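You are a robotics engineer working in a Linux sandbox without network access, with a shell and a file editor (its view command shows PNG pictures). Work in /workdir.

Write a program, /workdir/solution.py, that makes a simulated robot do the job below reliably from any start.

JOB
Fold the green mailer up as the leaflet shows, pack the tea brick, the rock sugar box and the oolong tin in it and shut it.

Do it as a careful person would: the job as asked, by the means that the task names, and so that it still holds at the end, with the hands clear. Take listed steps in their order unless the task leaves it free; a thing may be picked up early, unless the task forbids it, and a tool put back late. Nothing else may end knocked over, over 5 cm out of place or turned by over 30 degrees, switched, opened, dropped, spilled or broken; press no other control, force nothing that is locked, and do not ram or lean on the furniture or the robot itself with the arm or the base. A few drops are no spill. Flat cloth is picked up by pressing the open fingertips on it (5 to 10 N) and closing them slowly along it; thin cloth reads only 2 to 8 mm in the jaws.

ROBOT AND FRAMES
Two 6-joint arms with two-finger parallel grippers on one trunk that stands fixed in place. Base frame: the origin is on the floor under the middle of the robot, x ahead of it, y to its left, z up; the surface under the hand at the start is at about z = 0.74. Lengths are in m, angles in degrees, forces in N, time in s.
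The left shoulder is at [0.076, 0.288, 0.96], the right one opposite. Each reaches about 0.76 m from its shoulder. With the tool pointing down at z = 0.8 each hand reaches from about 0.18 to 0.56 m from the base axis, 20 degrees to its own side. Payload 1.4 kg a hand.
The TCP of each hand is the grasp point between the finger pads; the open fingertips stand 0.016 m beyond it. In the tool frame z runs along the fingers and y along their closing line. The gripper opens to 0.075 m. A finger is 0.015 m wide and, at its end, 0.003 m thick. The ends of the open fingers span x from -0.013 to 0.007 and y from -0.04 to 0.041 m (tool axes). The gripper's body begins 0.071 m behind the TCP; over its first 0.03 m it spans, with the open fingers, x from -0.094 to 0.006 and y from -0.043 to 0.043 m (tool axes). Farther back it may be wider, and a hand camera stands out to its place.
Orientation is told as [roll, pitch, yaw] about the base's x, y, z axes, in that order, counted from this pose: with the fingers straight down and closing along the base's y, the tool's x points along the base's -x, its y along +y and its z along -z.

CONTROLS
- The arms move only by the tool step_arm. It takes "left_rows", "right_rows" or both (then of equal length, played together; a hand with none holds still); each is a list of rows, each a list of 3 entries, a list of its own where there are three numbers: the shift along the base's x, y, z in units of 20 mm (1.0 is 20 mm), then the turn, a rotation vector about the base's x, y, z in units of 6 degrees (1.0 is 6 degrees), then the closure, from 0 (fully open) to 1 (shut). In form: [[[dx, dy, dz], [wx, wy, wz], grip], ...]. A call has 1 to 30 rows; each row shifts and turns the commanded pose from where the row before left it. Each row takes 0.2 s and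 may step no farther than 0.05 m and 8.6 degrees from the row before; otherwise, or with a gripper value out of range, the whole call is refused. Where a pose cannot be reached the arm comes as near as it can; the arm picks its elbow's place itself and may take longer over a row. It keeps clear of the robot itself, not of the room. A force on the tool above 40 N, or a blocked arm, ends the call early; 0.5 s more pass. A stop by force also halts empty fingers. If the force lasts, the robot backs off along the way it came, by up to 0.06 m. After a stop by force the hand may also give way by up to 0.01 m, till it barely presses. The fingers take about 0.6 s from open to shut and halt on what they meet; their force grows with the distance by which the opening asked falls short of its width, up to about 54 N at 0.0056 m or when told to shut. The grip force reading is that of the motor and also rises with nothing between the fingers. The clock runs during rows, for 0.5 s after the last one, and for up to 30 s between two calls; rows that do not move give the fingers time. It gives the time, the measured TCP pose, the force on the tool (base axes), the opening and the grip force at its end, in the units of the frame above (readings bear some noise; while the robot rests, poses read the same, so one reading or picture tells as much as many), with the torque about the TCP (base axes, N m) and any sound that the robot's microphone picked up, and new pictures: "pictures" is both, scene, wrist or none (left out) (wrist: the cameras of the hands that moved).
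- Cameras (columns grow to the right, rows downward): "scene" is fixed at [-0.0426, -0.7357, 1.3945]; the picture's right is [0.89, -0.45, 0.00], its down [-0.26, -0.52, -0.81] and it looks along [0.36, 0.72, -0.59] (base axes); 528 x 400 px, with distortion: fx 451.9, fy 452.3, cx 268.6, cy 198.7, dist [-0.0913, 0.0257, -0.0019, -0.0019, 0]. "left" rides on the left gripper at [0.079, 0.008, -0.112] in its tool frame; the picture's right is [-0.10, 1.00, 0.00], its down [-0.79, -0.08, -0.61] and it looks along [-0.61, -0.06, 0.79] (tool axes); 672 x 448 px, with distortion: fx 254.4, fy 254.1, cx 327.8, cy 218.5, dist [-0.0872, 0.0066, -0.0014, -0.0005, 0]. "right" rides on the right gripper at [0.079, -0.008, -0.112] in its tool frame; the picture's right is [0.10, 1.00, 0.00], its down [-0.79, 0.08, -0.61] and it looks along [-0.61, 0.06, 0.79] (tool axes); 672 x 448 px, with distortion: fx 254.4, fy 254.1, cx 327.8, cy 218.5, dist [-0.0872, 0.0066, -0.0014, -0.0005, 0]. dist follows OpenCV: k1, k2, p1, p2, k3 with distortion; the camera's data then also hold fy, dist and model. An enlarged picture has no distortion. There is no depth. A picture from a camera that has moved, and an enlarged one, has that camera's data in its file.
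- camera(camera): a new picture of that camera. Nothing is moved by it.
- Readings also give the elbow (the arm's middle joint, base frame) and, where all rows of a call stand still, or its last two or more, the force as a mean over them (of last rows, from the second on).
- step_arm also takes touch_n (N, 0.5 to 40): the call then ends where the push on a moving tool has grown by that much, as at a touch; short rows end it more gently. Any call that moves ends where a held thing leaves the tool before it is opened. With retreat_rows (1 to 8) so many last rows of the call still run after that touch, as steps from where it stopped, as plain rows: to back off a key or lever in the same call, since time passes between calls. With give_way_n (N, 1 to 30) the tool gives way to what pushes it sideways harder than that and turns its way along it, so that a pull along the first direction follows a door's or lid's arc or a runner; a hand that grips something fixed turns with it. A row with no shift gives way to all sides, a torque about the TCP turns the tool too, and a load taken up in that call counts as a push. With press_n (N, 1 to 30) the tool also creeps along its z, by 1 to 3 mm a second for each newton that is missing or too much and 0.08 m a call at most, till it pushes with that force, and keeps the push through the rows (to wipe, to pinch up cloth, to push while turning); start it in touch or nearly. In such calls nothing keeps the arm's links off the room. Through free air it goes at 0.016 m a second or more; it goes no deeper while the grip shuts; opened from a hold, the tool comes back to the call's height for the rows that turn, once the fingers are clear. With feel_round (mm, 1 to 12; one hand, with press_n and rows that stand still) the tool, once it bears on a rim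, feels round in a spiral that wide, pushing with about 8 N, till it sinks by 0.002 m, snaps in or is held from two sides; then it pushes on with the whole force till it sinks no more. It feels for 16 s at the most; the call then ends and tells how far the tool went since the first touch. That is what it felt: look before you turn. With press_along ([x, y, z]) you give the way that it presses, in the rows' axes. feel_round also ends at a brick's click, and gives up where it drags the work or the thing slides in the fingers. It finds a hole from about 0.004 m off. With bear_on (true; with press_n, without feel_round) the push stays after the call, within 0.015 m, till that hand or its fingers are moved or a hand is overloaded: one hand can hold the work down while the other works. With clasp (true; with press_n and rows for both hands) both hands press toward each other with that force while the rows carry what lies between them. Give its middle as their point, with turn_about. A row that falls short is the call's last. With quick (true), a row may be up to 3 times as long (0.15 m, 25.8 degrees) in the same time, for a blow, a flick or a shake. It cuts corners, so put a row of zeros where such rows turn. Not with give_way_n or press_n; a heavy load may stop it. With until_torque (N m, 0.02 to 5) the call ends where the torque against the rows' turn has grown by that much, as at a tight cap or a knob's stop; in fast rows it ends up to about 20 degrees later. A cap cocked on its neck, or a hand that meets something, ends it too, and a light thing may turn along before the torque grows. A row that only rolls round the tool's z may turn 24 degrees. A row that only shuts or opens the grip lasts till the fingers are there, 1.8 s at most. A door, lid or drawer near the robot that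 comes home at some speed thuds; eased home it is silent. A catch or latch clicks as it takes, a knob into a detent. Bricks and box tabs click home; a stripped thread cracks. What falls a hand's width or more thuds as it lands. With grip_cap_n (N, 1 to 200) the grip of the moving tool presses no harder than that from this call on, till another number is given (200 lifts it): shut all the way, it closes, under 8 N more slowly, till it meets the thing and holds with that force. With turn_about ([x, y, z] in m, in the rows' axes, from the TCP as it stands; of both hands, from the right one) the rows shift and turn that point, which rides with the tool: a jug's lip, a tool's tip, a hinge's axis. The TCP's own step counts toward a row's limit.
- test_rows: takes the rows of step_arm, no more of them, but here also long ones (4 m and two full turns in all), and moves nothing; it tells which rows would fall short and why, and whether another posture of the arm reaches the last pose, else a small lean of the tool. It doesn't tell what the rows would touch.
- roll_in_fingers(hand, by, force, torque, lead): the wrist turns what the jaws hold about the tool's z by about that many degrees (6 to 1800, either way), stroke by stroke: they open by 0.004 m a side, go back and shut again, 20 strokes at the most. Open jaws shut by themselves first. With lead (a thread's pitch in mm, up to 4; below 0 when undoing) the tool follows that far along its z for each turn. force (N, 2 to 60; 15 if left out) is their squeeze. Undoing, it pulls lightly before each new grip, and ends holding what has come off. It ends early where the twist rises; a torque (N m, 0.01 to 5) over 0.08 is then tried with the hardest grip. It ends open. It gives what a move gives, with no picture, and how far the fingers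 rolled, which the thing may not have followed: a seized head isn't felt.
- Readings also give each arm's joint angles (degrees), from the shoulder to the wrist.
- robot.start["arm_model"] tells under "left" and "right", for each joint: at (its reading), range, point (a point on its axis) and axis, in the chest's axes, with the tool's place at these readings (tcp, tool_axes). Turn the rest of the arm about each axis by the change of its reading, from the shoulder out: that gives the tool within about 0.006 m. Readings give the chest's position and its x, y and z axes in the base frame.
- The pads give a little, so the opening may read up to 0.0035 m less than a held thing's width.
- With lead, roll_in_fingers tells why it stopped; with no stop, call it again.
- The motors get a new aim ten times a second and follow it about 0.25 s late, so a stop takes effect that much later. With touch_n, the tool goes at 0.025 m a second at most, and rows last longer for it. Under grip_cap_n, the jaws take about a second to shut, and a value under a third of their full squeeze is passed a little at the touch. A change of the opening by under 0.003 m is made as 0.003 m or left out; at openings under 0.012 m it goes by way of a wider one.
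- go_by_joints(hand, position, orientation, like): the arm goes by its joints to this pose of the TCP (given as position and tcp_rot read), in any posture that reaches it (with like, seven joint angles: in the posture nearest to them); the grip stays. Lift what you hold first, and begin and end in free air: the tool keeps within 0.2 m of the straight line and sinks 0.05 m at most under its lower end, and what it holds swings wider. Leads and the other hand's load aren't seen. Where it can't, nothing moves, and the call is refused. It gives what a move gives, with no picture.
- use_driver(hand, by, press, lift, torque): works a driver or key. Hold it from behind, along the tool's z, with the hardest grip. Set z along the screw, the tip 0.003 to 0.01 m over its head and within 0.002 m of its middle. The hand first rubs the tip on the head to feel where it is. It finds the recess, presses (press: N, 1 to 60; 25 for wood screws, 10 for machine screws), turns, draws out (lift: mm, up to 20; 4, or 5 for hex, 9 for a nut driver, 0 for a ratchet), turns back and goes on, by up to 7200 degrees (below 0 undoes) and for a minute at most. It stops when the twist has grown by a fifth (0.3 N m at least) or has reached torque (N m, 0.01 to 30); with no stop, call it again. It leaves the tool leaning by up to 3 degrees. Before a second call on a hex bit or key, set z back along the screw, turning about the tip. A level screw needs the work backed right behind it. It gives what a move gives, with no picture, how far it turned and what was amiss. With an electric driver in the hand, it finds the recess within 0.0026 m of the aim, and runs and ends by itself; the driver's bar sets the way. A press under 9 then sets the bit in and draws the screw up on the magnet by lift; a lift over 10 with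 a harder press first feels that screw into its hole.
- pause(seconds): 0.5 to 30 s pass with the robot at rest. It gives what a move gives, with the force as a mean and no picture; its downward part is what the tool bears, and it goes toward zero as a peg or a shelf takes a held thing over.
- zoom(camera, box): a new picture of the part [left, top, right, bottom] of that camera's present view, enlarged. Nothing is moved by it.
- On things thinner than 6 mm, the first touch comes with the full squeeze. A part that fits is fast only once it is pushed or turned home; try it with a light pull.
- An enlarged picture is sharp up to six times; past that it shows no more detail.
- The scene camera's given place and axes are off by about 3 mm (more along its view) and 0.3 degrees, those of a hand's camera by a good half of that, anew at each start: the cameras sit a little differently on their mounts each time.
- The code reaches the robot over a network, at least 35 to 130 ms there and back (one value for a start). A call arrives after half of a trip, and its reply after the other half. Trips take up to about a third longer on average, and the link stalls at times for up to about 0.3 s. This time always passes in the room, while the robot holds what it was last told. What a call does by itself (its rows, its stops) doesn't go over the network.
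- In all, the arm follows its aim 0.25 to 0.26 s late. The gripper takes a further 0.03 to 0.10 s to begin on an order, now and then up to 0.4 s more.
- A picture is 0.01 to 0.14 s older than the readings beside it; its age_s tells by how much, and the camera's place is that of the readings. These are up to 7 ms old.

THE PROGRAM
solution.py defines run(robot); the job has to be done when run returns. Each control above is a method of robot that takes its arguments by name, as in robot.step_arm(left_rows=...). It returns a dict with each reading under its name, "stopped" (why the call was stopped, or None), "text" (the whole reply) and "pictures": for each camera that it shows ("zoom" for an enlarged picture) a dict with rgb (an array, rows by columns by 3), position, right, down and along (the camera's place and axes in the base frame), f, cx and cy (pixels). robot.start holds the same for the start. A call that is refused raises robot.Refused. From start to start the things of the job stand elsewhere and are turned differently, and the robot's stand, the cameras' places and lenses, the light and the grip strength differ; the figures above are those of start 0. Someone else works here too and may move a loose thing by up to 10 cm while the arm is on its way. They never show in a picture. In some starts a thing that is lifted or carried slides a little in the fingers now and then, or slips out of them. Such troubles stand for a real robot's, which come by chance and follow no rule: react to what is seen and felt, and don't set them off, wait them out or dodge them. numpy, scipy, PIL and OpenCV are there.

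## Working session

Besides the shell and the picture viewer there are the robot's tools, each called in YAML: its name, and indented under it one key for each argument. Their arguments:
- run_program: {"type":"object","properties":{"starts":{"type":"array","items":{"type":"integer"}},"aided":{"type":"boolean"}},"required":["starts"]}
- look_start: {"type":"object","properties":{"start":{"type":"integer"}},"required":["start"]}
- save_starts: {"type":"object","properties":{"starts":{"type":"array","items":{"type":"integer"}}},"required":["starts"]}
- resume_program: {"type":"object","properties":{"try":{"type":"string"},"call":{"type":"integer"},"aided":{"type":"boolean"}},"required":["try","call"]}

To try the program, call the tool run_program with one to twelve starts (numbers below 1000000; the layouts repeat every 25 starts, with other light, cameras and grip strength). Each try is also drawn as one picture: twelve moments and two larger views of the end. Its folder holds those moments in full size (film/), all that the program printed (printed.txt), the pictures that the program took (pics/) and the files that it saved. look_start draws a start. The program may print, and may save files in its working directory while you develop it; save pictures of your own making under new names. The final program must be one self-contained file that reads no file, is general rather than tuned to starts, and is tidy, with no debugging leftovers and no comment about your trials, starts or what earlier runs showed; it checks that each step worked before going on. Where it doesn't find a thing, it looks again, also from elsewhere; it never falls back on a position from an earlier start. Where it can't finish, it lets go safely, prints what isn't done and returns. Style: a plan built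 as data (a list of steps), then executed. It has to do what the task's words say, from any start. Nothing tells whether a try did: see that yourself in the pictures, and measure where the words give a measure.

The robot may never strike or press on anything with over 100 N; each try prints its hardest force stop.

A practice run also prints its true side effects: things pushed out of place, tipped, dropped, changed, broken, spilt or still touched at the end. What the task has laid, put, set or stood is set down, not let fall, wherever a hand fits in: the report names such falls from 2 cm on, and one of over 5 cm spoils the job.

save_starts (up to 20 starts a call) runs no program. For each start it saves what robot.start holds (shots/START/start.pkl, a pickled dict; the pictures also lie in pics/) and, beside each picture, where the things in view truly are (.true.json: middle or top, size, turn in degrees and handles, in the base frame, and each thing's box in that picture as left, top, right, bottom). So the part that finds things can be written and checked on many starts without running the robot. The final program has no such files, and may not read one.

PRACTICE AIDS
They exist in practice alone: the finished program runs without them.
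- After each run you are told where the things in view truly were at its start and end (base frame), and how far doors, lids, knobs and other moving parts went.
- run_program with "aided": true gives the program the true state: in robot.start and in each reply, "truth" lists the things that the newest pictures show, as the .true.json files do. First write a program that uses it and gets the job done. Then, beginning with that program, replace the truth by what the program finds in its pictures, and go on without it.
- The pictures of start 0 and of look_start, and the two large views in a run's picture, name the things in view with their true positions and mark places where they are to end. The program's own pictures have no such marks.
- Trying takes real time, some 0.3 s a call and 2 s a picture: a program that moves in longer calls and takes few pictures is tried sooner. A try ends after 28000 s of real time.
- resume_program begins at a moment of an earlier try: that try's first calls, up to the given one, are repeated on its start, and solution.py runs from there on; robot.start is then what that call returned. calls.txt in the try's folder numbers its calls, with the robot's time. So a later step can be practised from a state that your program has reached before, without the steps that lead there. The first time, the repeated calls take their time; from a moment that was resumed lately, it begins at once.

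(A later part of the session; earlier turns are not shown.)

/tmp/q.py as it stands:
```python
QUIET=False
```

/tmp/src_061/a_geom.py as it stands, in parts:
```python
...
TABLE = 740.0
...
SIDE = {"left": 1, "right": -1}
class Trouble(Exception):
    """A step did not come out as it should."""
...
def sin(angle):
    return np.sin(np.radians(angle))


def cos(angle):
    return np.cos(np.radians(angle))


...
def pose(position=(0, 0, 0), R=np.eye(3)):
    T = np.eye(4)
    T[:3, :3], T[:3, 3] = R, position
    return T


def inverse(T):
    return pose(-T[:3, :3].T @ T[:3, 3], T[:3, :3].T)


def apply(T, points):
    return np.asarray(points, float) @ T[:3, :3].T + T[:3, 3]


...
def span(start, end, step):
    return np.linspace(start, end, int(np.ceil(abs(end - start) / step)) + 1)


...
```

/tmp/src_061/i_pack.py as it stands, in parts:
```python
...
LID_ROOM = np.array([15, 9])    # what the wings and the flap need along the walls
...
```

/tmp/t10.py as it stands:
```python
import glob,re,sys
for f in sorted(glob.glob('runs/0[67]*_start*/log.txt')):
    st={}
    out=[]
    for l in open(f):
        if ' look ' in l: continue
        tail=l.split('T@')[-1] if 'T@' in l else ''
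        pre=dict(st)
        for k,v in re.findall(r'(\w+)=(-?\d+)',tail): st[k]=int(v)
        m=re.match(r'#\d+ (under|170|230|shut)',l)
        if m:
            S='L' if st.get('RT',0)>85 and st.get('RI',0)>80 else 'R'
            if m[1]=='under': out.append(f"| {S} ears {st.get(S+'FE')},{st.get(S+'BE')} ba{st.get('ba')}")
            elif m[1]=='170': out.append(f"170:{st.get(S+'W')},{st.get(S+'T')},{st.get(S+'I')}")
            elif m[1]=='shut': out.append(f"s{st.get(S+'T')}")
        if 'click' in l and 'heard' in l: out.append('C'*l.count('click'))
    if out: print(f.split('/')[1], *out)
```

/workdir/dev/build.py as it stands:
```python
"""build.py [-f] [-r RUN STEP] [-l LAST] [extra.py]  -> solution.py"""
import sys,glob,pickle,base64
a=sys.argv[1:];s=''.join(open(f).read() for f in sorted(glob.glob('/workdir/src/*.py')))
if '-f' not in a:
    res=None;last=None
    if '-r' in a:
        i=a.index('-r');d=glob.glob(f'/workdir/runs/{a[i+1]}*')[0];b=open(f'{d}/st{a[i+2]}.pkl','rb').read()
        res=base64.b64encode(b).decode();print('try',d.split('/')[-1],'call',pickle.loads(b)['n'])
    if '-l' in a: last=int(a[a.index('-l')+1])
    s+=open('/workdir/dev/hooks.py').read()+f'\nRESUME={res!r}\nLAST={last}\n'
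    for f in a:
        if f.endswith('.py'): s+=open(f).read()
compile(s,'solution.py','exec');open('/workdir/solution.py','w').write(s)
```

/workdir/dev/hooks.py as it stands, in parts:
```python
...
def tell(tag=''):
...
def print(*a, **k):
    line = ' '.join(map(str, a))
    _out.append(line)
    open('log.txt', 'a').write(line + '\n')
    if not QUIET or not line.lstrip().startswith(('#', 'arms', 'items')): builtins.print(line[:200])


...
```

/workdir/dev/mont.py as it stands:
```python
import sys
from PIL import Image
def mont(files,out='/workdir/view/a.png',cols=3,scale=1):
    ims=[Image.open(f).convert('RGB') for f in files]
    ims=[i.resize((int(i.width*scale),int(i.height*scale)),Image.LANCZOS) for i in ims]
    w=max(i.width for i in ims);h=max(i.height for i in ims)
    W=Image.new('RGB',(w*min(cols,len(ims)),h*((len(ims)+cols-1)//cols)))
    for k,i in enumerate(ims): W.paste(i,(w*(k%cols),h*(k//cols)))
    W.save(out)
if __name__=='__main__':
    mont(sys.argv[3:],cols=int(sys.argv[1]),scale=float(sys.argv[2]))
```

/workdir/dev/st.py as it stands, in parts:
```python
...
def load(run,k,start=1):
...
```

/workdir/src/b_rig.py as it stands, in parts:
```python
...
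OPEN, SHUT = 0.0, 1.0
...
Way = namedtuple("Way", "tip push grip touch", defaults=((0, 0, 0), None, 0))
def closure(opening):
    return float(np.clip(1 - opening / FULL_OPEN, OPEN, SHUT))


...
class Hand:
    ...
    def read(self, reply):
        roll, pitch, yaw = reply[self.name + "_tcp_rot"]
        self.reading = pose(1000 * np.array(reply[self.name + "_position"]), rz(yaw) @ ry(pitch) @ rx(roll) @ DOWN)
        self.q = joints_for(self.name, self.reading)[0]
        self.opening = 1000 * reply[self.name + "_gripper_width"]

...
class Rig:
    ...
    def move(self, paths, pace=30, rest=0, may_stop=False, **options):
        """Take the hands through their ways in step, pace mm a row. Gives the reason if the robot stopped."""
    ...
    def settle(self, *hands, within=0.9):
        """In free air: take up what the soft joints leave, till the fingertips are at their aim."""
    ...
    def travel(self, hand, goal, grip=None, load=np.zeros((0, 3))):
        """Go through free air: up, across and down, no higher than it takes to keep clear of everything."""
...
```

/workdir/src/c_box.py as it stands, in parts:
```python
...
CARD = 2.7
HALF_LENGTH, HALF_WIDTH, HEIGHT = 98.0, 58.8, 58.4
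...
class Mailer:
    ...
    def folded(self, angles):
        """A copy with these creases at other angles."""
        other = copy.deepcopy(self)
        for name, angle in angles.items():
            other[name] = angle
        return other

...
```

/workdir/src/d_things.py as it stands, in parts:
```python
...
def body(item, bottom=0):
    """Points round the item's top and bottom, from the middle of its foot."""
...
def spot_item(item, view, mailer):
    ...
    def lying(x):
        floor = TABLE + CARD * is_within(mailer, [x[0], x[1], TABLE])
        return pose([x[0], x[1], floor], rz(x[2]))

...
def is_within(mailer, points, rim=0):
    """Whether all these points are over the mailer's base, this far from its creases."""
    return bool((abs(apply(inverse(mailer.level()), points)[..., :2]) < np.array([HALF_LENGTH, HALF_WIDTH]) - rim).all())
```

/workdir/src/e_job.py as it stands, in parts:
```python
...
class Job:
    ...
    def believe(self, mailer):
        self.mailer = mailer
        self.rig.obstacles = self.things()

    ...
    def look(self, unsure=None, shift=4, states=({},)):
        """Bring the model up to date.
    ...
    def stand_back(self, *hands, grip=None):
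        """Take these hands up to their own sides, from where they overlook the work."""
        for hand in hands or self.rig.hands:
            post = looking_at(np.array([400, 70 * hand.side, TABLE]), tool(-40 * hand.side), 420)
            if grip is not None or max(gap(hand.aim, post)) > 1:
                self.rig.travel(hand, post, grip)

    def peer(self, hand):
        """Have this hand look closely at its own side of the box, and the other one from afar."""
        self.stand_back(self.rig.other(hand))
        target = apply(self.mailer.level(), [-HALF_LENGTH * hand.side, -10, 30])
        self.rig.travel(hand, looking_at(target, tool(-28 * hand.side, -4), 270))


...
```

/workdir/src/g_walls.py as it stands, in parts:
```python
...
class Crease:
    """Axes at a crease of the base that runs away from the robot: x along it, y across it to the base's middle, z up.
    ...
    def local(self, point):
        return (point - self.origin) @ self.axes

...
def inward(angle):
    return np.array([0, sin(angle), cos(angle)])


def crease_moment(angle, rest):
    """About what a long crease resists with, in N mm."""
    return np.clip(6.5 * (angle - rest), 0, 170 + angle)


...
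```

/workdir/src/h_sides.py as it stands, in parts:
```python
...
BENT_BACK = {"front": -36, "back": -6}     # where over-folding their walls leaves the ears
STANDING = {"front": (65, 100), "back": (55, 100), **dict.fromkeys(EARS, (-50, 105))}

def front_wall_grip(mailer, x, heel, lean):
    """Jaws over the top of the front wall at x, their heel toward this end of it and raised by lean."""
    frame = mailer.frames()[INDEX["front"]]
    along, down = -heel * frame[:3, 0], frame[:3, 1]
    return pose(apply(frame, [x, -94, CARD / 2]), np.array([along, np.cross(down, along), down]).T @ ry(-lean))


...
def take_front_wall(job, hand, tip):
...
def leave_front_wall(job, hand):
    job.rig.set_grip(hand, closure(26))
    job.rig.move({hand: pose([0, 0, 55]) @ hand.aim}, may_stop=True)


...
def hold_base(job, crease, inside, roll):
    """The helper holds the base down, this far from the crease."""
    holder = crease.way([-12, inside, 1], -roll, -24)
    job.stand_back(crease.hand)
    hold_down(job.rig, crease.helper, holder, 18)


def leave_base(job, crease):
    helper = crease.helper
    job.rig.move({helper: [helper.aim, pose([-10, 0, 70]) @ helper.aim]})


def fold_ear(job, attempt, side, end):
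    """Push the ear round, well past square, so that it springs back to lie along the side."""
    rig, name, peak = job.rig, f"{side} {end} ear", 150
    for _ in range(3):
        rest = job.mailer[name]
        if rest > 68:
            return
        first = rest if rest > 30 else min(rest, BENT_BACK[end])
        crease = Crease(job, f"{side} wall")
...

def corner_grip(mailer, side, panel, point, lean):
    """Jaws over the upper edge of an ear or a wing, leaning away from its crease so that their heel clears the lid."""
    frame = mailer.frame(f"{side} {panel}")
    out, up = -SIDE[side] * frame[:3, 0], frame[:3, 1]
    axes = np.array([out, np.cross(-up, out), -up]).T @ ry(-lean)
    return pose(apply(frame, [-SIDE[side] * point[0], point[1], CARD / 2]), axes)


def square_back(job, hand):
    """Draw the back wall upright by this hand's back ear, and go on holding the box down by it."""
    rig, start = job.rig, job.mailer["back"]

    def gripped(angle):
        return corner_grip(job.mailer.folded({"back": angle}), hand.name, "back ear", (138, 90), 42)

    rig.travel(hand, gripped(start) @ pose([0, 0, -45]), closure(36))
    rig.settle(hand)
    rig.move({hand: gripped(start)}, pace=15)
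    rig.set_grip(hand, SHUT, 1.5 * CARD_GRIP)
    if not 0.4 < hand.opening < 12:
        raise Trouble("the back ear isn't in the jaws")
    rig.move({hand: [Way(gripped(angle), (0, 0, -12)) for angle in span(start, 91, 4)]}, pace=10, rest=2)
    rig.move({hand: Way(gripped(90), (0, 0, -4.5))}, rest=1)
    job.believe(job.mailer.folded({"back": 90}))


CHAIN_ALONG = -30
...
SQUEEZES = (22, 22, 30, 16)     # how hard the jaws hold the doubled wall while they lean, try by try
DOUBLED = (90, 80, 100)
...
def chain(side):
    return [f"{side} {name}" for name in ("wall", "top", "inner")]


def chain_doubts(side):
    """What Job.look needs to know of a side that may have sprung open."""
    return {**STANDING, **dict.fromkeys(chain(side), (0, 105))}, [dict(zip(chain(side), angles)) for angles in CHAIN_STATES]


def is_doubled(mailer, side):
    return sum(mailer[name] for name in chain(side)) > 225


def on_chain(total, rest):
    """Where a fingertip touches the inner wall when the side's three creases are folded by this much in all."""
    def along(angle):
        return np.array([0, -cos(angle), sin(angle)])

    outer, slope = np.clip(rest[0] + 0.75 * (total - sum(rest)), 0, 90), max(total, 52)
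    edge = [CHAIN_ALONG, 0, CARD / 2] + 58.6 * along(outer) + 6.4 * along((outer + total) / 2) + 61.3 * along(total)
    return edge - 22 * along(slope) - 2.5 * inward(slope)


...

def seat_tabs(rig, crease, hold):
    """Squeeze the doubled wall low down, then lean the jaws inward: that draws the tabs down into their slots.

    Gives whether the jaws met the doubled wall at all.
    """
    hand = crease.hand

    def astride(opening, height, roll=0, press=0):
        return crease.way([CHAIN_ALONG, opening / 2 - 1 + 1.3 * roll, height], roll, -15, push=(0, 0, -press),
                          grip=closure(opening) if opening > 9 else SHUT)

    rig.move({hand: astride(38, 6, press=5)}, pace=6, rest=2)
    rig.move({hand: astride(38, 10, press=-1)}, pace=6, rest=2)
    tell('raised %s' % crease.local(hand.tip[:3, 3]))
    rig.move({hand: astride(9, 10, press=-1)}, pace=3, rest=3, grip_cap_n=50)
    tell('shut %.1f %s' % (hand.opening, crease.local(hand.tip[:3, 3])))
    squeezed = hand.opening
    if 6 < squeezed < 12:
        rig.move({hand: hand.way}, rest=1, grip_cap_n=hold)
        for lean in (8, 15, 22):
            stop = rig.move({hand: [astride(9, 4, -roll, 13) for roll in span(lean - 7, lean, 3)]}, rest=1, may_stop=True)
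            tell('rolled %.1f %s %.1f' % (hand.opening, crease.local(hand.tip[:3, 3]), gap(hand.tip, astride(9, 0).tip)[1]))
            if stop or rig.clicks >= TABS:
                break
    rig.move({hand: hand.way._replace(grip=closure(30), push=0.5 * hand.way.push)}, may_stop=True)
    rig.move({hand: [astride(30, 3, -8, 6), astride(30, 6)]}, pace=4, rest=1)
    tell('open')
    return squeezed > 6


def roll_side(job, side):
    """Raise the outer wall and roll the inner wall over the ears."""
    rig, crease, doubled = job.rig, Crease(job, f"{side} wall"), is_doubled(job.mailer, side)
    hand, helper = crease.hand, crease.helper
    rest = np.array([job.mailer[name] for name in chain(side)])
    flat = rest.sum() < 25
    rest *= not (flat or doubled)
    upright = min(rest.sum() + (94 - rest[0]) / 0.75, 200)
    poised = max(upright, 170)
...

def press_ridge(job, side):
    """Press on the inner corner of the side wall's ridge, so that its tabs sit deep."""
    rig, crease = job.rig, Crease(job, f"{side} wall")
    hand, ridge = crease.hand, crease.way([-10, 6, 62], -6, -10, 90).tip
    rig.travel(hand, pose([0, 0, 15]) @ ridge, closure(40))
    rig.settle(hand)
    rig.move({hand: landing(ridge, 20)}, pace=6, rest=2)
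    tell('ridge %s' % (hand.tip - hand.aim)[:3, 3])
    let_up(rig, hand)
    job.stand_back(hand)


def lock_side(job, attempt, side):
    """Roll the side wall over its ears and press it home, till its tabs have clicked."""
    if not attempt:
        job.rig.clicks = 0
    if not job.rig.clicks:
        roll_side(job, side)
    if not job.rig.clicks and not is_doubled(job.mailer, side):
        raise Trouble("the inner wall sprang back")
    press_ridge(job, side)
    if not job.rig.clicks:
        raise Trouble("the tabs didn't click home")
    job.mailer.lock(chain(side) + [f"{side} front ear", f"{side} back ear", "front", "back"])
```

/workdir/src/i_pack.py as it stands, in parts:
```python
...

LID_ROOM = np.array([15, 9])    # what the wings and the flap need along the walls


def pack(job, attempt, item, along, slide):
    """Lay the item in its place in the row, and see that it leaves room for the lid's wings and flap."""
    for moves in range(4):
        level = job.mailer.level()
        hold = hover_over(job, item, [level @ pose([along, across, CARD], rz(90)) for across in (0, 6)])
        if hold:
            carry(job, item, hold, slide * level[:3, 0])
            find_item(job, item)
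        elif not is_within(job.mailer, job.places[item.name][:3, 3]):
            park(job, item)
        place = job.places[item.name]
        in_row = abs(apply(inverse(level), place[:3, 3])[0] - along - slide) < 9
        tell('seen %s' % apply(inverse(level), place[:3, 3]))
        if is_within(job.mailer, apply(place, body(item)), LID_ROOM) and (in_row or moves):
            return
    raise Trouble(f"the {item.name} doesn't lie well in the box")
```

```bash
cd /workdir; ls runs/074_start24/pics | grep png | tail -14; grep -h "seen \[\|items" runs/074_start{9,11,12,16,17,19,21,22,23}/log.txt | cut -c1-130 | sed 's/T@.*//' | awk '/seen/{s=$0} /items/{if(s!="")print s, $0; s=""}' | cut -c1-170
```

```text
457_scene.png
462_right.png
465_right.png
474_right.png
479_right.png
496_right.png
518_right.png
520_right.png
526_left.png
527_right.png
528_scene.png
533_left.png
534_right.png
535_scene.png
#436 seen [51.5  3.2  2.7]     items  brick[52.   2.1 12. ]y-89t0
#462 seen [0.7 4.  2.7]     items  brick[52.   2.1 12. ]y-89t0 box[ 1.  2. 13.]y-90t0
#484 seen [-46.8   7.4   2.7]     items  brick[52.   2.1 12. ]y-89t0 box[ 3.   1.9 13. ]y-90t0 tin[-44.9   4.8  13. ]y73t0
#510 seen [50.1  4.8  2.7]     items  brick[50.  -1.7 12. ]y-90t0
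#532 seen [-3.4 12.5  2.7]     items  brick[50.  -1.7 12. ]y-90t0 box[-3.9  4.1 13. ]y-89t0
#556 seen [-47.1   7.3   2.7]     items  brick[50.  -0.7 12. ]y-89t0 box[ 3.2  4.9 13. ]y-89t0 tin[-44.    1.5  13. ]y-33t0
#433 seen [48.6  4.   2.7]     items  brick[49.   1.9 12. ]y-90t0
#455 seen [-1.2  4.9  2.7]     items  brick[49.   1.9 12. ]y-90t0 box[-2. -1. 13.]y-89t0
#477 seen [-49.2   9.2   2.7]     items  brick[49.   1.9 12. ]y-90t0 box[-1. -1. 13.]y-89t0 tin[-48.1   4.2  13. ]y59t0
#414 seen [49.4 -3.1  2.7]     items  brick[47.7 -6.5 12. ]y-90t0
#444 seen [-1.2  6.2  2.7]     items  brick[47.7 -6.5 12. ]y-90t0 box[-1.9  2.1 13. ]y-90t0
#470 seen [-48.5   7.6   2.7]     items  brick[47.7 -6.5 12. ]y-90t0 box[-0.9  2.  13. ]y-89t0 tin[-47.8   5.5  13. ]y37t0
#378 seen [49.5  4.6  2.7]     items  brick[48.  -0.7 12. ]y-90t0
#399 seen [-4.1 11.   2.7]     items  brick[48.  -0.7 12. ]y-90t0 box[-5.9  3.2 13. ]y-90t0
#450 seen [-43.1   5.5   2.7]     items  brick[49.  -0.7 12. ]y-90t0 box[ 5.1  3.8 13. ]y-90t0 tin[-41.9   2.5  13. ]y26t0
#403 seen [47.7  5.3  2.7]     items  brick[45.9  2.6 12. ]y-90t0
#423 seen [-4.1  4.2  2.7]     items  brick[46.9  2.6 12. ]y-90t0 box[-5.   0.8 13. ]y-89t0
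#445 seen [-47.8   7.7   2.7]     items  brick[46.9  2.6 12. ]y-90t0 box[ 2.   1.1 13. ]y-89t0 tin[-46.1   3.4  13. ]y20t0
#454 seen [49.2  3.3  2.7]     items  brick[49.   1.9 12. ]y-90t0
#479 seen [0.9 2.5 2.7]     items  brick[49.   1.9 12. ]y-90t0 box[-1. -1. 13.]y-90t0
#504 seen [-49.    9.8   2.7]     items  brick[49.   1.9 12. ]y-90t0 box[ 0. -1. 13.]y-90t0 tin[-48.1   6.2  13. ]y-78t0
#374 seen [48.3  0.4  2.7]     items  brick[49.1 -1.3 12. ]y-89t0
#401 seen [-4.2  3.7  2.7]     items  brick[49.1 -1.3 12. ]y-89t0 box[-3.9  1.3 13. ]y-89t0
#423 seen [-46.3   8.5   2.7]     items  brick[49.1 -1.3 12. ]y-89t0 box[ 3.2  1.7 13. ]y-88t0 tin[-44.8   3.9  13. ]y81t0
#429 seen [47.6  4.7  2.7]     items  brick[47.1  1.5 12. ]y-89t0
#452 seen [-2.6  4.   2.7]     items  brick[47.1  1.5 12. ]y-89t0 box[-4.   0.2 13. ]y-89t0
#475 seen [-47.7   8.2   2.7]     items  brick[47.1  1.5 12. ]y-89t0 box[ 2.  -0.1 13. ]y87t0 tin[-45.8   5.4  13. ]y-64t0
```

```bash
cd /workdir; python3 dev/mont.py 2 1 runs/074_start24/pics/518_right.png runs/074_start24/pics/520_right.png; python3 -c "
import json
for n in (518,520): print(json.load(open(f'runs/074_start24/pics/{n}_right.json')))" | cut -c1-400
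```

```text
{'position': [0.2513, -0.0487, 1.0181], 'right': [-0.1238, 0.9917, -0.0348], 'down': [0.5855, 0.1013, 0.8043], 'along': [0.8012, 0.0792, -0.5932], 'f': 254.4, 'cx': 327.8, 'cy': 218.5, 'fy': 254.1, 'dist': [-0.0872, 0.0066, -0.0014, -0.0005, 0], 'model': 'radial', 'age_s': 0.05}
{'position': [0.2502, -0.0013, 1.0207], 'right': [-0.1215, 0.9921, -0.03], 'down': [0.5889, 0.0964, 0.8024], 'along': [0.799, 0.0798, -0.5959], 'f': 254.4, 'cx': 327.8, 'cy': 218.5, 'fy': 254.1, 'dist': [-0.0872, 0.0066, -0.0014, -0.0005, 0], 'model': 'radial', 'age_s': 0.041}
```

View /workdir/view/a.png

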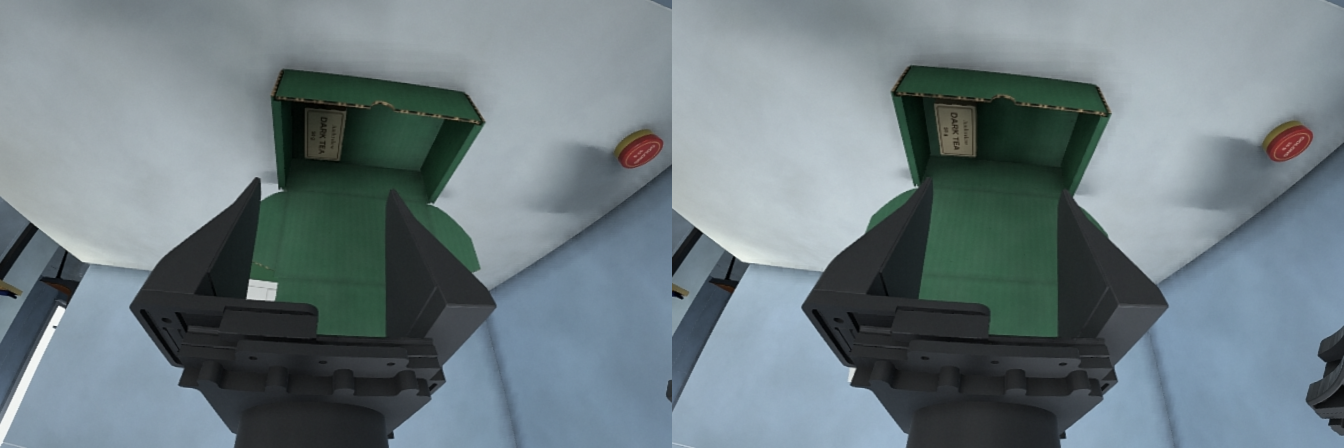

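```bash
cd /workdir
python3 - <<'E'
s=open('src/h_sides.py').read()
a=s.index('def fold_ear('); b=s.index('def corner_grip(')
s=s[:a]+'''def push_ear(job, side, end, peak):
    """Push the ear round, well past square, so that it springs back to lie along the side."""
    rig, name, crease = job.rig, f"{side} {end} ear", Crease(job, f"{side} wall")
    hand, rest = crease.hand, job.mailer[name]
    first = rest if rest > 30 else min(rest, BENT_BACK[end])

    def pushed(angle, share=1, beyond=0):
        """Behind a back ear, the gripper's heel is turned away from the wing above it."""
        frame = job.mailer.folded({name: angle}).frame(name)
        under_wing = np.interp(angle, [20, 80], [end == "back", 0])
        point = apply(frame, [-(138 + 3 * under_wing + beyond) * SIDE[side], 88 if end == "back" else -88, -5])
        force = share * 0.28 * crease_moment(angle, rest) / 42 * frame[:3, 2]
        pitch = np.interp(angle, [40, 150], [-10, -22]) if end == "back" else 0
        return crease.way(crease.local(point), 48 + 4 * under_wing, pitch, 90 + 30 * under_wing, push=force @ crease.axes)

    hold_base(job, crease, 108, 15)
    rig.travel(hand, pushed(first - 10, beyond=43).tip, SHUT)
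    rig.settle(hand)
    rig.move({hand: [pushed(first - 14, beyond=20)] + [pushed(angle) for angle in span(first - 16, peak, 9)]}, pace=14, rest=2)
    tell('peak')
    rig.move({hand: [pushed(angle, 0.4) for angle in span(peak, 70, 12)]}, pace=20)
    rig.move({hand: hand.aim @ pose([0, 0, -60])})
    leave_base(job, crease)
    job.believe(job.mailer.folded({name: 84}))
    job.peer(hand)
    job.look(STANDING)


def fold_ear(job, attempt, side, end):
    if job.mailer[f"{side} {end} ear"] < EAR_IN:
        push_ear(job, side, end, EAR_PEAK[end] + 6 * attempt)
    if job.mailer[f"{side} {end} ear"] < EAR_IN:
        raise Trouble(f"the {side} {end} ear doesn't stay in")


'''+s[b:]
s=s.replace('''STANDING = {''','''EAR_PEAK, EAR_IN = {"front": 156, "back": 166}, 70
STANDING = {''')
s=s.replace('''    rig.move({hand: Way(gripped(90), (0, 0, -4.5))}, rest=1)
    job.believe''','''    rig.move({hand: Way(gripped(90), (0, 0, -10))})
    job.believe''')
a=s.index('def on_chain('); b=s.index('def seat_tabs(')
s=s[:a]+'''class Roll:
    """Ways for a fingertip on the inner wall, by how far a side's three creases are folded in all."""

    def __init__(self, crease, rest=(0, 0, 0)):
        self.crease, self.outer, self.start = crease, rest[0], sum(rest)
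        self.upright = min(self.start + (94 - self.outer) / 0.75, 200)

    def point(self, total):
        def along(angle):
            return np.array([0, -cos(angle), sin(angle)])

        outer, slope = np.clip(self.outer + 0.75 * (total - self.start), 0, 90), max(total, 52)
        edge = [CHAIN_ALONG, 0, CARD / 2] + 58.6 * along(outer) + 6.4 * along((outer + total) / 2) + 61.3 * along(total)
        return edge - 22 * along(slope) - 2.5 * inward(slope)

    def way(self, total, opening=0, share=0.6):
        """Past level, friction lets the fingertip push straight down; the jaws do the rest between them."""
        outer = min(0.75 * total, 90)
        force = share * max(crease_moment(outer, 0) / 100, crease_moment((total - outer) / 2, 0) / 38)
        return self.crease.way(self.point(total), np.interp(total, [60, 125, 190], [48, 22, 0]), -15,
                               push=force * inward(min(total, 180)), grip=closure(opening), finger=opening / 2)

    def width(self, total):
        return self.point(total)[1] + np.interp(total, [125, 205, 225], [30, 24, 3])

    def shut(self, start, end, share=0.6):
        return [self.way(total, 0, share) for total in span(start, end, 7)]

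    def astride(self, start, end, share=0.6):
        """With the other finger outside the outer wall."""
        return [self.way(total, self.width(total), share) for total in span(start, end, 5)]


'''+s[b:]
a=s.index('def roll_side('); b=s.index('def press_ridge(')
s=s[:a]+'''def raise_outer_wall(job, side, roll):
    """Swing the outer wall upright and let it sink back. The box is lifted to get a fingertip under a side that lies flat.

    Gives the place on the roll where the fingertip waits.
    """
    rig, crease, flat = job.rig, roll.crease, not roll.start
    hand, helper = crease.hand, crease.helper
    first = 12 if flat else roll.start - 15
    under, wait = roll.way(first).tip, max(first, roll.upright - 88)
    rig.travel(hand, crease.way([CHAIN_ALONG, -150, max(30, under[2, 3] - TABLE - 20 * flat)], 48, -15).tip, SHUT)
    hold, upright = (front_wall_grip(mailer, 26 * SIDE[side], -SIDE[side], 40)
                     for mailer in (job.mailer, job.mailer.folded({"front": 89})))
    take_front_wall(job, helper, hold)
    if flat:
        rig.move({helper: Way(pose([0, 0, 42]) @ hold, (0, 0, 0.5))}, pace=15)
    rig.move({hand: [pose(crease.axes @ [0, -25, 2]) @ under, under]}, pace=12, rest=1)
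    tell('under')
    rig.move({helper: [hold, Way(upright, (0, 0, -12))]}, pace=10, rest=1)
    rig.move({hand: roll.shut(first, roll.upright)}, pace=16, rest=1)
    tell('upright')
    rig.move({hand: roll.shut(roll.upright, wait, share=0)}, pace=20)
    rig.move({helper: upright})
    leave_front_wall(job, helper)
    job.mailer["front"] = 89
    tell('sunk')
    return wait


def roll_side(job, side):
    """Roll the side over its ears. The back wall is upright by then, or its ear would bend the wrong crease."""
    rig, crease, doubled = job.rig, Crease(job, f"{side} wall"), is_doubled(job.mailer, side)
    hand, helper = crease.hand, crease.helper
    rest, fresh = [job.mailer[name] for name in chain(side)], Roll(crease)
    roll = fresh if doubled or sum(rest) < 25 else Roll(crease, rest)
    level = max(roll.upright, 170)
    if doubled:
        job.stand_back(helper)
        rig.travel(hand, roll.astride(level, 205)[0].tip, closure(roll.width(level)))
        square_back(job, helper)
    else:
        wait = raise_outer_wall(job, side, roll)
        square_back(job, helper)
        tell('squared %s' % (helper.tip - helper.aim)[:3, 3])
        opening = [roll.way(roll.upright, opening) for opening in span(0, roll.width(roll.upright), 9)]
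        rig.move({hand: roll.shut(wait, roll.upright) + opening + roll.astride(roll.upright, level)}, pace=16)
        tell('170')
    rig.move({helper: Way(helper.aim, (0, 0, -4.5))})
    rig.move({hand: roll.astride(level, 205)}, pace=16, rest=2)
    tell('205 %s' % (hand.tip - hand.aim)[:3, 3])
    rig.move({hand: roll.astride(205, 230)}, pace=8, rest=1)
    tell('230 %s' % (hand.tip - hand.aim)[:3, 3])
    for hold in SQUEEZES:
        if not seat_tabs(rig, crease, hold) or rig.clicks:
            break
    rig.move({hand: fresh.astride(230, 140, share=0)}, pace=16)
    tell('up %s' % (helper.tip - helper.aim)[:3, 3])
    rig.move({helper: Way(helper.aim, grip=closure(30))}, rest=1)
    rig.move({helper: helper.aim @ pose([0, 0, -45])}, pace=15)
    tell('free')
    job.believe(job.mailer.folded(dict(zip(chain(side), DOUBLED))))
    job.peer(hand)
    unsure, states = (STANDING, ({},)) if rig.clicks else chain_doubts(side)
    job.look(unsure, 12, states)


'''+s[b:]
s=s.replace('''    if not job.rig.clicks:
        roll_side(job, side)
''','''    if attempt and job.mailer[f"{side} wall"] < 20:     # ears that stand out jam the outer wall
        for end in EAR_PEAK:
            push_ear(job, side, end, EAR_PEAK[end] + 8)
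    if not job.rig.clicks:
        roll_side(job, side)
''')
open('src/h_sides.py','w').write(s)

s=open('src/i_pack.py').read()
s=s.replace('''LID_ROOM = np.array([15, 9])    # what the wings and the flap need along the walls
''','''WING_ROOM, FLAP_ROOM = 15, 9


def leaves_room(job, item):
    """Whether the item lies in the box, clear of the sides for the lid's wings and of the front for its flap."""
    place = job.places[item.name]
    x, y, _ = apply(inverse(job.mailer.level()) @ place, body(item)).T
    return is_within(job.mailer, place[:3, 3]) and abs(x).max() < HALF_LENGTH - WING_ROOM and y.min() > FLAP_ROOM - HALF_WIDTH
''')
s=s.replace('''    """Lay the item in its place in the row, and see that it leaves room for the lid's wings and flap."""''','''    """Lay the item in its place in the row, and see that it lies well."""''')
s=s.replace("is_within(job.mailer, apply(place, body(item)), LID_ROOM) and","leaves_room(job, item) and")
open('src/i_pack.py','w').write(s)
s=open('src/d_things.py').read()
print([l for l in open('src/j_close.py') if 'is_within' in l])
E
grep -n "is_within" src/*.py | cut -c1-170; cat src/g_walls.py | sed -n 1,75p
```

```text
[]
src/d_things.py:46:        floor = TABLE + CARD * is_within(mailer, [x[0], x[1], TABLE])
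src/d_things.py:79:def is_within(mailer, points, rim=0):
src/e_things.py:151:        return pose([0, 0, 78 if is_within(job.mailer, tip[:3, 3]) else 30]) @ tip
src/e_things.py:157:        if is_within(job.mailer, hold.goal[:3, 3]) and (hold.pick - beside)[1, 3] * hand.side > 40:
src/i_pack.py:10:    return is_within(job.mailer, place[:3, 3]) and abs(x).max() < HALF_LENGTH - WING_ROOM and y.min() > FLAP_ROOM - HALF_WIDTH
src/i_pack.py:21:        elif not is_within(job.mailer, job.places[item.name][:3, 3]):
# ---------------------------------------------------------------- front and back wall

class Crease:
    """Axes at a crease of the base that runs away from the robot: x along it, y across it to the base's middle, z up.

    hand is the one outside the crease, helper the other. They are mirrored as needed, so a roll above 0
    always leans the gripper to the outside.
    """

    def __init__(self, job, panel):
        level = job.mailer.level()
        self.origin = apply(level, [*PANELS[INDEX[panel]].hinge, 0])
        inward = (level[:3, 3] - self.origin) / np.linalg.norm(level[:3, 3] - self.origin)
        self.mirror = np.sign(inward[1])
        self.axes = np.array([np.cross(inward, [0, 0, self.mirror]), inward, [0, 0, 1]]).T
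        self.hand = job.rig.right if self.mirror > 0 else job.rig.left
        self.helper = job.rig.other(self.hand)

    def way(self, point, roll, pitch=-12, yaw=0, push=(0, 0, 0), grip=None, finger=0):
        """With finger, the point is that of a fingertip this far inward from the middle of the jaws."""
        R = self.axes @ tool(roll, pitch, yaw) @ np.diag([1, self.mirror, 1])
        touch = finger * self.mirror
        return Way(pose(self.origin + self.axes @ point - touch * R[:, 1], R), self.axes @ push, grip, touch)

    def local(self, point):
        return (point - self.origin) @ self.axes

    def angle_at(self, hand):
        """How far a panel is folded that leans on this hand's fingertips."""
        _, y, z = self.local(hand.tip[:3, 3])
        return heading([-y, z - CARD / 2]) + np.degrees(FINGERTIP / np.hypot(y, z))


FINGERTIP = 3.5
ALONG = -40


def on_panel(angle, radius, x=ALONG):
    """Where fingertips touch the outer face of a panel that is folded by this angle."""
    return np.array([x, -radius * cos(angle) - FINGERTIP * sin(angle), CARD / 2 + radius * sin(angle) - FINGERTIP * cos(angle)])


def inward(angle):
    return np.array([0, sin(angle), cos(angle)])


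def crease_moment(angle, rest):
    """About what a long crease resists with, in N mm."""
    return np.clip(6.5 * (angle - rest), 0, 170 + angle)


def hold_down(rig, hand, way, force):
    """Press the shut fingertips on the card."""
    rig.travel(hand, pose([0, 0, 20]) @ way.tip, SHUT)
    rig.move({hand: landing(way.tip, force)}, pace=8, rest=1)


def let_up(rig, hand, height=40):
    rig.move({hand: [hand.aim, hand.aim @ pose([0, 0, -height])]})


def pinch_front(job, attempt):
    """Pinch the flat front wall between its edge and the base, and tip the gripper over to start the crease."""
    rig = job.rig
    for tip_over, enough in ((28, 17), (42, 17), (42, 14), (42, 12)):
        if off_spot(job.mailer) > 2:
            lay_blank(job, 0)
        crease = Crease(job, "front")
        hand = crease.hand
        job.stand_back(crease.helper)
        pitch = next((pitch for pitch in (-12, -16, -20)
                      if hand.room(crease.way([ALONG, 11.5, 1], -tip_over, pitch, finger=FULL_OPEN / 2).tip) > 3), -25)

        def jaw(z, roll, press=0):
            return crease.way([ALONG, 11.5, z], roll, pitch, push=[0, 0, -press], finger=FULL_OPEN / 2)
```

```bash
cd /workdir; python3 - <<'E'
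s=open('src/d_things.py').read()
a=s.index('def is_within(')
s=s[:a]+'''def is_within(mailer, point):
    """Whether the point is over the mailer's base."""
    return bool((abs(apply(inverse(mailer.level()), point)[:2]) < [HALF_LENGTH, HALF_WIDTH]).all())

'''
open('src/d_things.py','w').write(s)
E
cat dev/mock.py | head -50; python3 dev/build.py -r 074_start5 10 -l 16 /tmp/q.py && timeout 500 python3 dev/mock.py 10 2>&1 | tail -30 | cut -c1-160
```

```text
"""mock.py K : run solution.py on a perfect kinematic robot with drawn pictures (no physics)."""
import sys,pickle,os,json,glob,numpy as np
from scipy.spatial.transform import Rotation as Rot
import runpy
NS=runpy.run_path('/workdir/solution.py');globals().update({k:v for k,v in NS.items() if not k.startswith('__')});run.__globals__['MOCK']=True
class Mock:
    class Refused(Exception): pass
    def __init__(s,k):
        s.start=pickle.load(open(f'/workdir/shots/{k}/start.pkl','rb'));s.H={h:Hand(h,s.start) for h in HANDS}
        s.T={h:s.H[h].reading for h in HANDS};s.g={h:0 for h in HANDS};s.rows=0;s.pics=0
        s.things={x['name']:x for f in glob.glob(f'/workdir/shots/{k}/pics/*.true.json') for x in json.load(open(f))['things']}
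        if RESUME:
            for h,d in zip(HANDS,pickle.loads(base64.b64decode(RESUME))['hands']): s.T[h]=d['command'];s.g[h]=d['way'][2]
    def rep(s):
        r={'stopped':None,'text':''}
        for h in HANDS:
            r[h+'_position']=s.T[h][:3,3]/1e3;r[h+'_tcp_rot']=Rot.from_matrix(s.T[h][:3,:3]@DOWN).as_euler('xyz',degrees=True)
            r[h+'_gripper_width']=max(.075*(1-s.g[h]),.002);r[h+'_ft_force']=np.zeros(3)
        return r
    def step_arm(s,**k):
        for i in range(30):
            for h in HANDS:
                R=k.get(h+'_rows',[])
                if i<len(R):
                    d,w,s.g[h]=R[i];s.rows+=1
                    if np.linalg.norm(d)>2.5 or np.linalg.norm(w)*6>8.6: print('ROW TOO LONG',h,i,R[i])
                    s.T[h]=pose(s.T[h][:3,3]+20*np.array(d),turn(6*np.array(w))@s.T[h][:3,:3])
                    if joints_for(h,s.T[h])[1]<-1: print('LIMIT',h,joints_for(h,s.T[h]))
            d=np.linalg.norm(apply(s.T['left'],[-44,0,-120])-apply(s.T['right'],[-44,0,-120]))
            if CHECK and i<len(k.get('left_rows',k.get('right_rows'))): s.check()
            if d<135 and i<len(k.get('left_rows',k.get('right_rows'))): print('CLOSE %.0f'%d,end=' ')
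        return s.rep()
    def camera(s,camera):
        s.pics+=1;c=dict(s.start['pictures'][camera])
        if camera!='scene':
            W=s.T[camera]@s.H[camera].eye;c.update(position=W[:3,3]/1e3,right=W[:3,0],down=W[:3,1],along=W[:3,2])
        if DRAW:
            g=s.things['green mailer'];m=Mailer(pose([g['centre'][0]*1e3,g['centre'][1]*1e3,TABLE],rz(g['yaw'])))
            v=View(c,camera_pose(c),(1,1));im=np.full(c['rgb'].shape,170,np.uint8)
            for p,F in zip(PANELS,m.frames()):
                o=np.array([(*q[:2],CARD) for q in p.outline]);o=np.vstack([np.linspace(a,b,8) for a,b in zip(o,np.roll(o,-1,0))])
                cv2.fillPoly(im,[np.round(v.pixels(apply(F,o))*8).astype(np.int32)],(40,100,60),cv2.LINE_AA,3)
            c['rgb']=im
        return {'pictures':{camera:c}}
    def zoom(s,**k): return {'pictures':{'zoom':s.start['pictures']['scene']}}
    def __getattr__(s,n): return lambda **k:s.rep()
CHECK=False
DRAW=not RESUME;MOCK=True
os.chdir('/tmp')
for k in sys.argv[1:]:
try 074_start5 call 253
#331 230 [ -9.2  -8.8 -12.2] T@427,-5,-90
#333 raised [-25.4  20.3  15.8] T@427,-5,-90
#334 shut 2.0 [-26.2   4.8  14.3] T@427,-5,-90
#336 open T@427,-5,-90
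#337 up [-19.8   9.4 -17.2] T@427,-5,-90
#339 free T@427,-5,-90
#345 ridge [-43.8  -4.2 -56.8] T@427,-5,-90
roll the right side wall over till it clicks: the tabs didn't click home
#362 205 [-10.2  -8.5 -12.4] T@427,-5,-90
#363 230 [-10.4  -8.3 -12.7] T@427,-5,-90
#365 raised [-26.4  20.8  15.4] T@427,-5,-90
#366 shut 2.0 [-27.3   5.2  13.8] T@427,-5,-90
#368 open T@427,-5,-90
#369 up [-18.6   9.3 -16.4] T@427,-5,-90
#371 free T@427,-5,-90
#377 ridge [-43.4  -3.9 -56.1] T@427,-5,-90
roll the right side wall over till it clicks: the tabs didn't click home
#395 205 [-10.2  -8.5 -12.4] T@427,-5,-90
#396 230 [-10.4  -8.3 -12.7] T@427,-5,-90
#398 raised [-26.4  20.8  15.4] T@427,-5,-90
#399 shut 2.0 [-27.3   5.2  13.8] T@427,-5,-90
#401 open T@427,-5,-90
#402 up [-18.6   9.3 -16.4] T@427,-5,-90
#404 free T@427,-5,-90
#410 ridge [-43.4  -3.9 -56.1] T@427,-5,-90
roll the right side wall over till it clicks: the tabs didn't click home
#415 [14] roll the right side wall over till it clicks (2s) @431,-5,-90 | T@427,-5,-90
FAILED at 14 roll the right side wall over till it clicks
END fr=86 ba=67 LFE=-36 LBE=-3 RFE=-36 RBE=-3
rows 1604 pics 0
```

```bash
cd /workdir; python3 dev/build.py
```

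```text
(no output)
```

run_program:
  starts: [2,5,24,112,101,103,107,110,114,120]
  aided: true

```text
start 2: the program ran to its end; ended at 1310 s after 491 calls; force stops 0; side effects: none; picture: runs/075_start2/film.png
truly, at the start (base frame, m): green mailer middle [0.373, 0.136, 0.741], turned -124.0 degrees; tea brick middle [0.568, -0.159, 0.749], turned -163.0 degrees; green mailer inside top [0.376, 0.134, 0.743], turned -124.0 degrees; rock sugar box middle [0.437, -0.325, 0.75], turned 177.0 degrees; oolong tin middle [0.417, 0.387, 0.75], turned 107.0 degrees; green mailer front wall middle [0.3, 0.185, 0.741], turned to 0.0 degrees (shut 90.0, open 0.0); green mailer right front ear middle [0.233, 0.084, 0.741], turned to -0.0 degrees (shut 90.0, open 0.0); green mailer right outer wall middle [0.302, 0.03, 0.741], turned to -0.0 degrees (shut 90.0, open 0.0); green mailer right inner wall middle [0.266, -0.023, 0.741], turned to 0.0 degrees (shut 90.0, open 0.0); green mailer left front ear middle [0.368, 0.285, 0.741], turned to -0.0 degrees (shut 90.0, open 0.0); green mailer right wall top middle [0.284, 0.003, 0.741], turned to 0.0 degrees (shut 90.0, open 0.0); green mailer back wall middle [0.446, 0.087, 0.741], turned to -0.0 degrees (shut 90.0, open 0.0); green mailer left outer wall middle [0.443, 0.242, 0.741], turned to -0.0 degrees (shut 90.0, open 0.0); green mailer right back ear middle [0.378, -0.012, 0.741], turned to 0.0 degrees (shut 90.0, open 0.0); green mailer left wall top middle [0.461, 0.269, 0.741], turned to 0.0 degrees (shut 90.0, open 0.0); green mailer left back ear middle [0.512, 0.189, 0.741], turned to 0.0 degrees (shut 90.0, open 0.0)
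truly, at the end (base frame, m): green mailer middle [0.447, -0.032, 0.741], turned -76.0 degrees; tea brick middle [0.497, -0.383, 0.749], turned 179.0 degrees; green mailer inside top [0.451, -0.031, 0.743], turned -76.0 degrees; rock sugar box middle [0.392, -0.382, 0.75], turned 179.0 degrees; oolong tin middle [0.417, 0.387, 0.75], turned 107.0 degrees; green mailer right inner wall middle [0.476, -0.144, 0.804], turned to 70.3 degrees (shut 90.0, open 0.0); green mailer right lid wing middle [0.555, -0.116, 0.855], turned to -0.3 degrees (shut 90.0, open 0.0); green mailer right wall top middle [0.481, -0.167, 0.786], turned to 33.9 degrees (shut 90.0, open 0.0); green mailer right front ear middle [0.437, -0.136, 0.771], turned to 82.6 degrees (shut 90.0, open 0.0); green mailer right outer wall middle [0.476, -0.147, 0.762], turned to 45.1 degrees (shut 90.0, open 0.0); green mailer right back ear middle [0.509, -0.115, 0.774], turned to 88.4 degrees (shut 90.0, open 0.0); green mailer left lid wing middle [0.503, 0.094, 0.855], turned to -0.7 degrees (shut 90.0, open 0.0); green mailer tuck flap middle [0.547, -0.007, 0.935], turned to -0.8 degrees (shut 90.0, open 0.0); green mailer left inner wall middle [0.401, 0.154, 0.743], turned to 0.0 degrees (shut 90.0, open 0.0); green mailer lid middle [0.528, -0.011, 0.854], turned to -1.0 degrees (shut 90.0, open 0.0); green mailer left wall top middle [0.408, 0.123, 0.742], turned to 0.1 degrees (shut 90.0, open 0.0)
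truly, parts that move: green mailer front wall turns from 90 (shut) to 0 (open) degrees: 0 at the start, 0 to 158 on the way, 85 at the end; green mailer right front ear turns from 90 (shut) to 0 (open) degrees: -0 at the start, -67.6 to 158.4 on the way, 82.6 at the end; green mailer right outer wall turns from 90 (shut) to 0 (open) degrees: -0 at the start, -0 to 90.5 on the way, 45.1 at the end; green mailer right inner wall turns from 90 (shut) to 0 (open) degrees: 0 at the start, 0 to 122.8 on the way, 70.3 at the end; green mailer left front ear turns from 90 (shut) to 0 (open) degrees: -0 at the start, -67.6 to 165.2 on the way, 85.9 at the end; green mailer right wall top turns from 90 (shut) to 0 (open) degrees: 0 at the start, 0 to 61.4 on the way, 33.9 at the end; green mailer back wall turns from 90 (shut) to 0 (open) degrees: -0 at the start, -0.7 to 143.3 on the way, 78.2 at the end; green mailer left outer wall turns from 90 (shut) to 0 (open) degrees: -0 at the start, -0 to 2.8 on the way, 0.6 at the end
roll the right side wall over till it clicks: the inner wall sprang back
roll the right side wall over till it clicks: the inner wall sprang back
roll the right side wall over till it clicks: the inner wall sprang back
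FAILED at 14 roll the right side wall over till it clicks
END fr=87 ba=78 li=-1 LFE=86 LBE=62 RFE=83 RBE=88 RW=45 RT=34 RI=70

start 5: the program ran to its end; ended at 1484 s after 605 calls; force stops 0; side effects: none; picture: runs/075_start5/film.png
truly, at the start (base frame, m): green mailer middle [0.377, -0.043, 0.741], turned -78.0 degrees; tea brick middle [0.302, -0.269, 0.749], turned 37.0 degrees; green mailer inside top [0.381, -0.043, 0.743], turned -78.0 degrees; rock sugar box middle [0.48, -0.301, 0.75], turned -15.0 degrees; oolong tin middle [0.312, 0.277, 0.75], turned 112.0 degrees; green mailer left outer wall middle [0.351, 0.082, 0.741], turned to -0.0 degrees (shut 90.0, open 0.0); green mailer left wall top middle [0.345, 0.113, 0.741], turned to 0.0 degrees (shut 90.0, open 0.0); green mailer left inner wall middle [0.338, 0.144, 0.741], turned to 0.0 degrees (shut 90.0, open 0.0); green mailer left front ear middle [0.268, 0.058, 0.741], turned to -0.0 degrees (shut 90.0, open 0.0); green mailer right front ear middle [0.317, -0.179, 0.741], turned to -0.0 degrees (shut 90.0, open 0.0); green mailer left back ear middle [0.438, 0.093, 0.741], turned to 0.0 degrees (shut 90.0, open 0.0); green mailer right wall top middle [0.41, -0.2, 0.741], turned to 0.0 degrees (shut 90.0, open 0.0); green mailer right inner wall middle [0.416, -0.231, 0.741], turned to 0.0 degrees (shut 90.0, open 0.0); green mailer right outer wall middle [0.403, -0.168, 0.741], turned to -0.0 degrees (shut 90.0, open 0.0); green mailer front wall middle [0.291, -0.061, 0.741], turned to 0.0 degrees (shut 90.0, open 0.0); green mailer back wall middle [0.464, -0.025, 0.741], turned to -0.0 degrees (shut 90.0, open 0.0)
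truly, at the end (base frame, m): green mailer right wall top middle [0.421, -0.096, 0.799], turned to 92.5 degrees (shut 90.0, open 0.0); green mailer left wall top middle [0.414, 0.094, 0.799], turned to 93.6 degrees (shut 90.0, open 0.0); green mailer right outer wall middle [0.422, -0.099, 0.771], turned to 89.5 degrees (shut 90.0, open 0.0); green mailer right lid wing middle [0.421, -0.088, 0.776], turned to 88.9 degrees (shut 90.0, open 0.0); green mailer left outer wall middle [0.414, 0.098, 0.771], turned to 89.5 degrees (shut 90.0, open 0.0); green mailer right inner wall middle [0.421, -0.092, 0.771], turned to 86.8 degrees (shut 90.0, open 0.0); green mailer left lid wing middle [0.414, 0.087, 0.776], turned to 88.9 degrees (shut 90.0, open 0.0); green mailer left inner wall middle [0.414, 0.091, 0.771], turned to 85.7 degrees (shut 90.0, open 0.0); green mailer lid middle [0.418, -0.001, 0.797], turned to 91.1 degrees (shut 90.0, open 0.0); green mailer front wall middle [0.358, -0.003, 0.77], turned to 89.2 degrees (shut 90.0, open 0.0)
truly, parts that move: green mailer left outer wall turns from 90 (shut) to 0 (open) degrees: -0 at the start, -0 to 90.5 on the way, 89.5 at the end; green mailer left wall top turns from 90 (shut) to 0 (open) degrees: 0 at the start, 0 to 98.5 on the way, 93.6 at the end; green mailer left inner wall turns from 90 (shut) to 0 (open) degrees: 0 at the start, 0 to 107 on the way, 85.7 at the end; green mailer left front ear turns from 90 (shut) to 0 (open) degrees: -0 at the start, -71.2 to 162.8 on the way, 89.5 at the end; green mailer right front ear turns from 90 (shut) to 0 (open) degrees: -0 at the start, -71.2 to 164.5 on the way, 89.5 at the end; green mailer left back ear turns from 90 (shut) to 0 (open) degrees: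 0 at the start, -13.7 to 154.5 on the way, 89.5 at the end; green mailer right wall top turns from 90 (shut) to 0 (open) degrees: 0 at the start, 0 to 97.8 on the way, 92.5 at the end; green mailer right inner wall turns from 90 (shut) to 0 (open) degrees: 0 at the start, 0 to 109.8 on the way, 86.8 at the end
END fr=89 ba=91 li=91 fl=88 LFE=90 LBE=90 LW=90 LT=94 LI=86 LG=89 RFE=90 RBE=90 RW=90 RT=92 RI=87 RG=89

start 24: the program ran to its end; ended at 1329 s after 495 calls; force stops 0; side effects: none; picture: runs/075_start24/film.png
truly, at the start (base frame, m): green mailer middle [0.373, -0.167, 0.741], turned -84.0 degrees; tea brick middle [0.636, -0.333, 0.749], turned 62.0 degrees; green mailer inside top [0.377, -0.167, 0.743], turned -84.0 degrees; rock sugar box middle [0.321, -0.464, 0.75], turned -94.0 degrees; oolong tin middle [0.36, 0.15, 0.75], turned -103.0 degrees; green mailer left front ear middle [0.275, -0.056, 0.741], turned to -0.0 degrees (shut 90.0, open 0.0); green mailer left wall top middle [0.357, -0.008, 0.741], turned to 0.0 degrees (shut 90.0, open 0.0); green mailer left outer wall middle [0.361, -0.041, 0.741], turned to -0.0 degrees (shut 90.0, open 0.0); green mailer left inner wall middle [0.354, 0.023, 0.741], turned to 0.0 degrees (shut 90.0, open 0.0); green mailer front wall middle [0.286, -0.176, 0.741], turned to 0.0 degrees (shut 90.0, open 0.0); green mailer right front ear middle [0.299, -0.297, 0.741], turned to -0.0 degrees (shut 90.0, open 0.0); green mailer left back ear middle [0.448, -0.038, 0.741], turned to 0.0 degrees (shut 90.0, open 0.0); green mailer right outer wall middle [0.386, -0.294, 0.741], turned to -0.0 degrees (shut 90.0, open 0.0); green mailer right wall top middle [0.389, -0.327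, 0.741], turned to 0.0 degrees (shut 90.0, open 0.0); green mailer right inner wall middle [0.393, -0.358, 0.741], turned to 0.0 degrees (shut 90.0, open 0.0); green mailer back wall middle [0.461, -0.159, 0.741], turned to -0.0 degrees (shut 90.0, open 0.0)
truly, at the end (base frame, m): green mailer middle [0.437, 0.005, 0.741], turned -79.0 degrees; tea brick middle [0.636, -0.333, 0.749], turned 62.0 degrees; green mailer inside top [0.441, 0.005, 0.743], turned -79.0 degrees; rock sugar box middle [0.321, -0.464, 0.75], turned -94.0 degrees; oolong tin middle [0.382, 0.38, 0.75], turned 7.0 degrees; green mailer right inner wall middle [0.464, -0.135, 0.788], turned to 73.2 degrees (shut 90.0, open 0.0); green mailer right front ear middle [0.41, -0.107, 0.777], turned to 69.6 degrees (shut 90.0, open 0.0); green mailer right lid wing middle [0.552, -0.083, 0.852], turned to 5.0 degrees (shut 90.0, open 0.0); green mailer right wall top middle [0.467, -0.148, 0.762], turned to 32.4 degrees (shut 90.0, open 0.0); green mailer right outer wall middle [0.461, -0.119, 0.75], turned to 17.5 degrees (shut 90.0, open 0.0); green mailer right back ear middle [0.497, -0.083, 0.775], turned to 84.2 degrees (shut 90.0, open 0.0); green mailer left lid wing middle [0.511, 0.13, 0.851], turned to 0.0 degrees (shut 90.0, open 0.0); green mailer left inner wall middle [0.399, 0.192, 0.743], turned to 0.0 degrees (shut 90.0, open 0.0); green mailer left wall top middle [0.405, 0.161, 0.742], turned to 0.0 degrees (shut 90.0, open 0.0); green mailer left front ear middle [0.372, 0.091, 0.777], turned to 84.6 degrees (shut 90.0, open 0.0); green mailer left back ear middle [0.459, 0.115, 0.775], turned to 68.9 degrees (shut 90.0, open 0.0)
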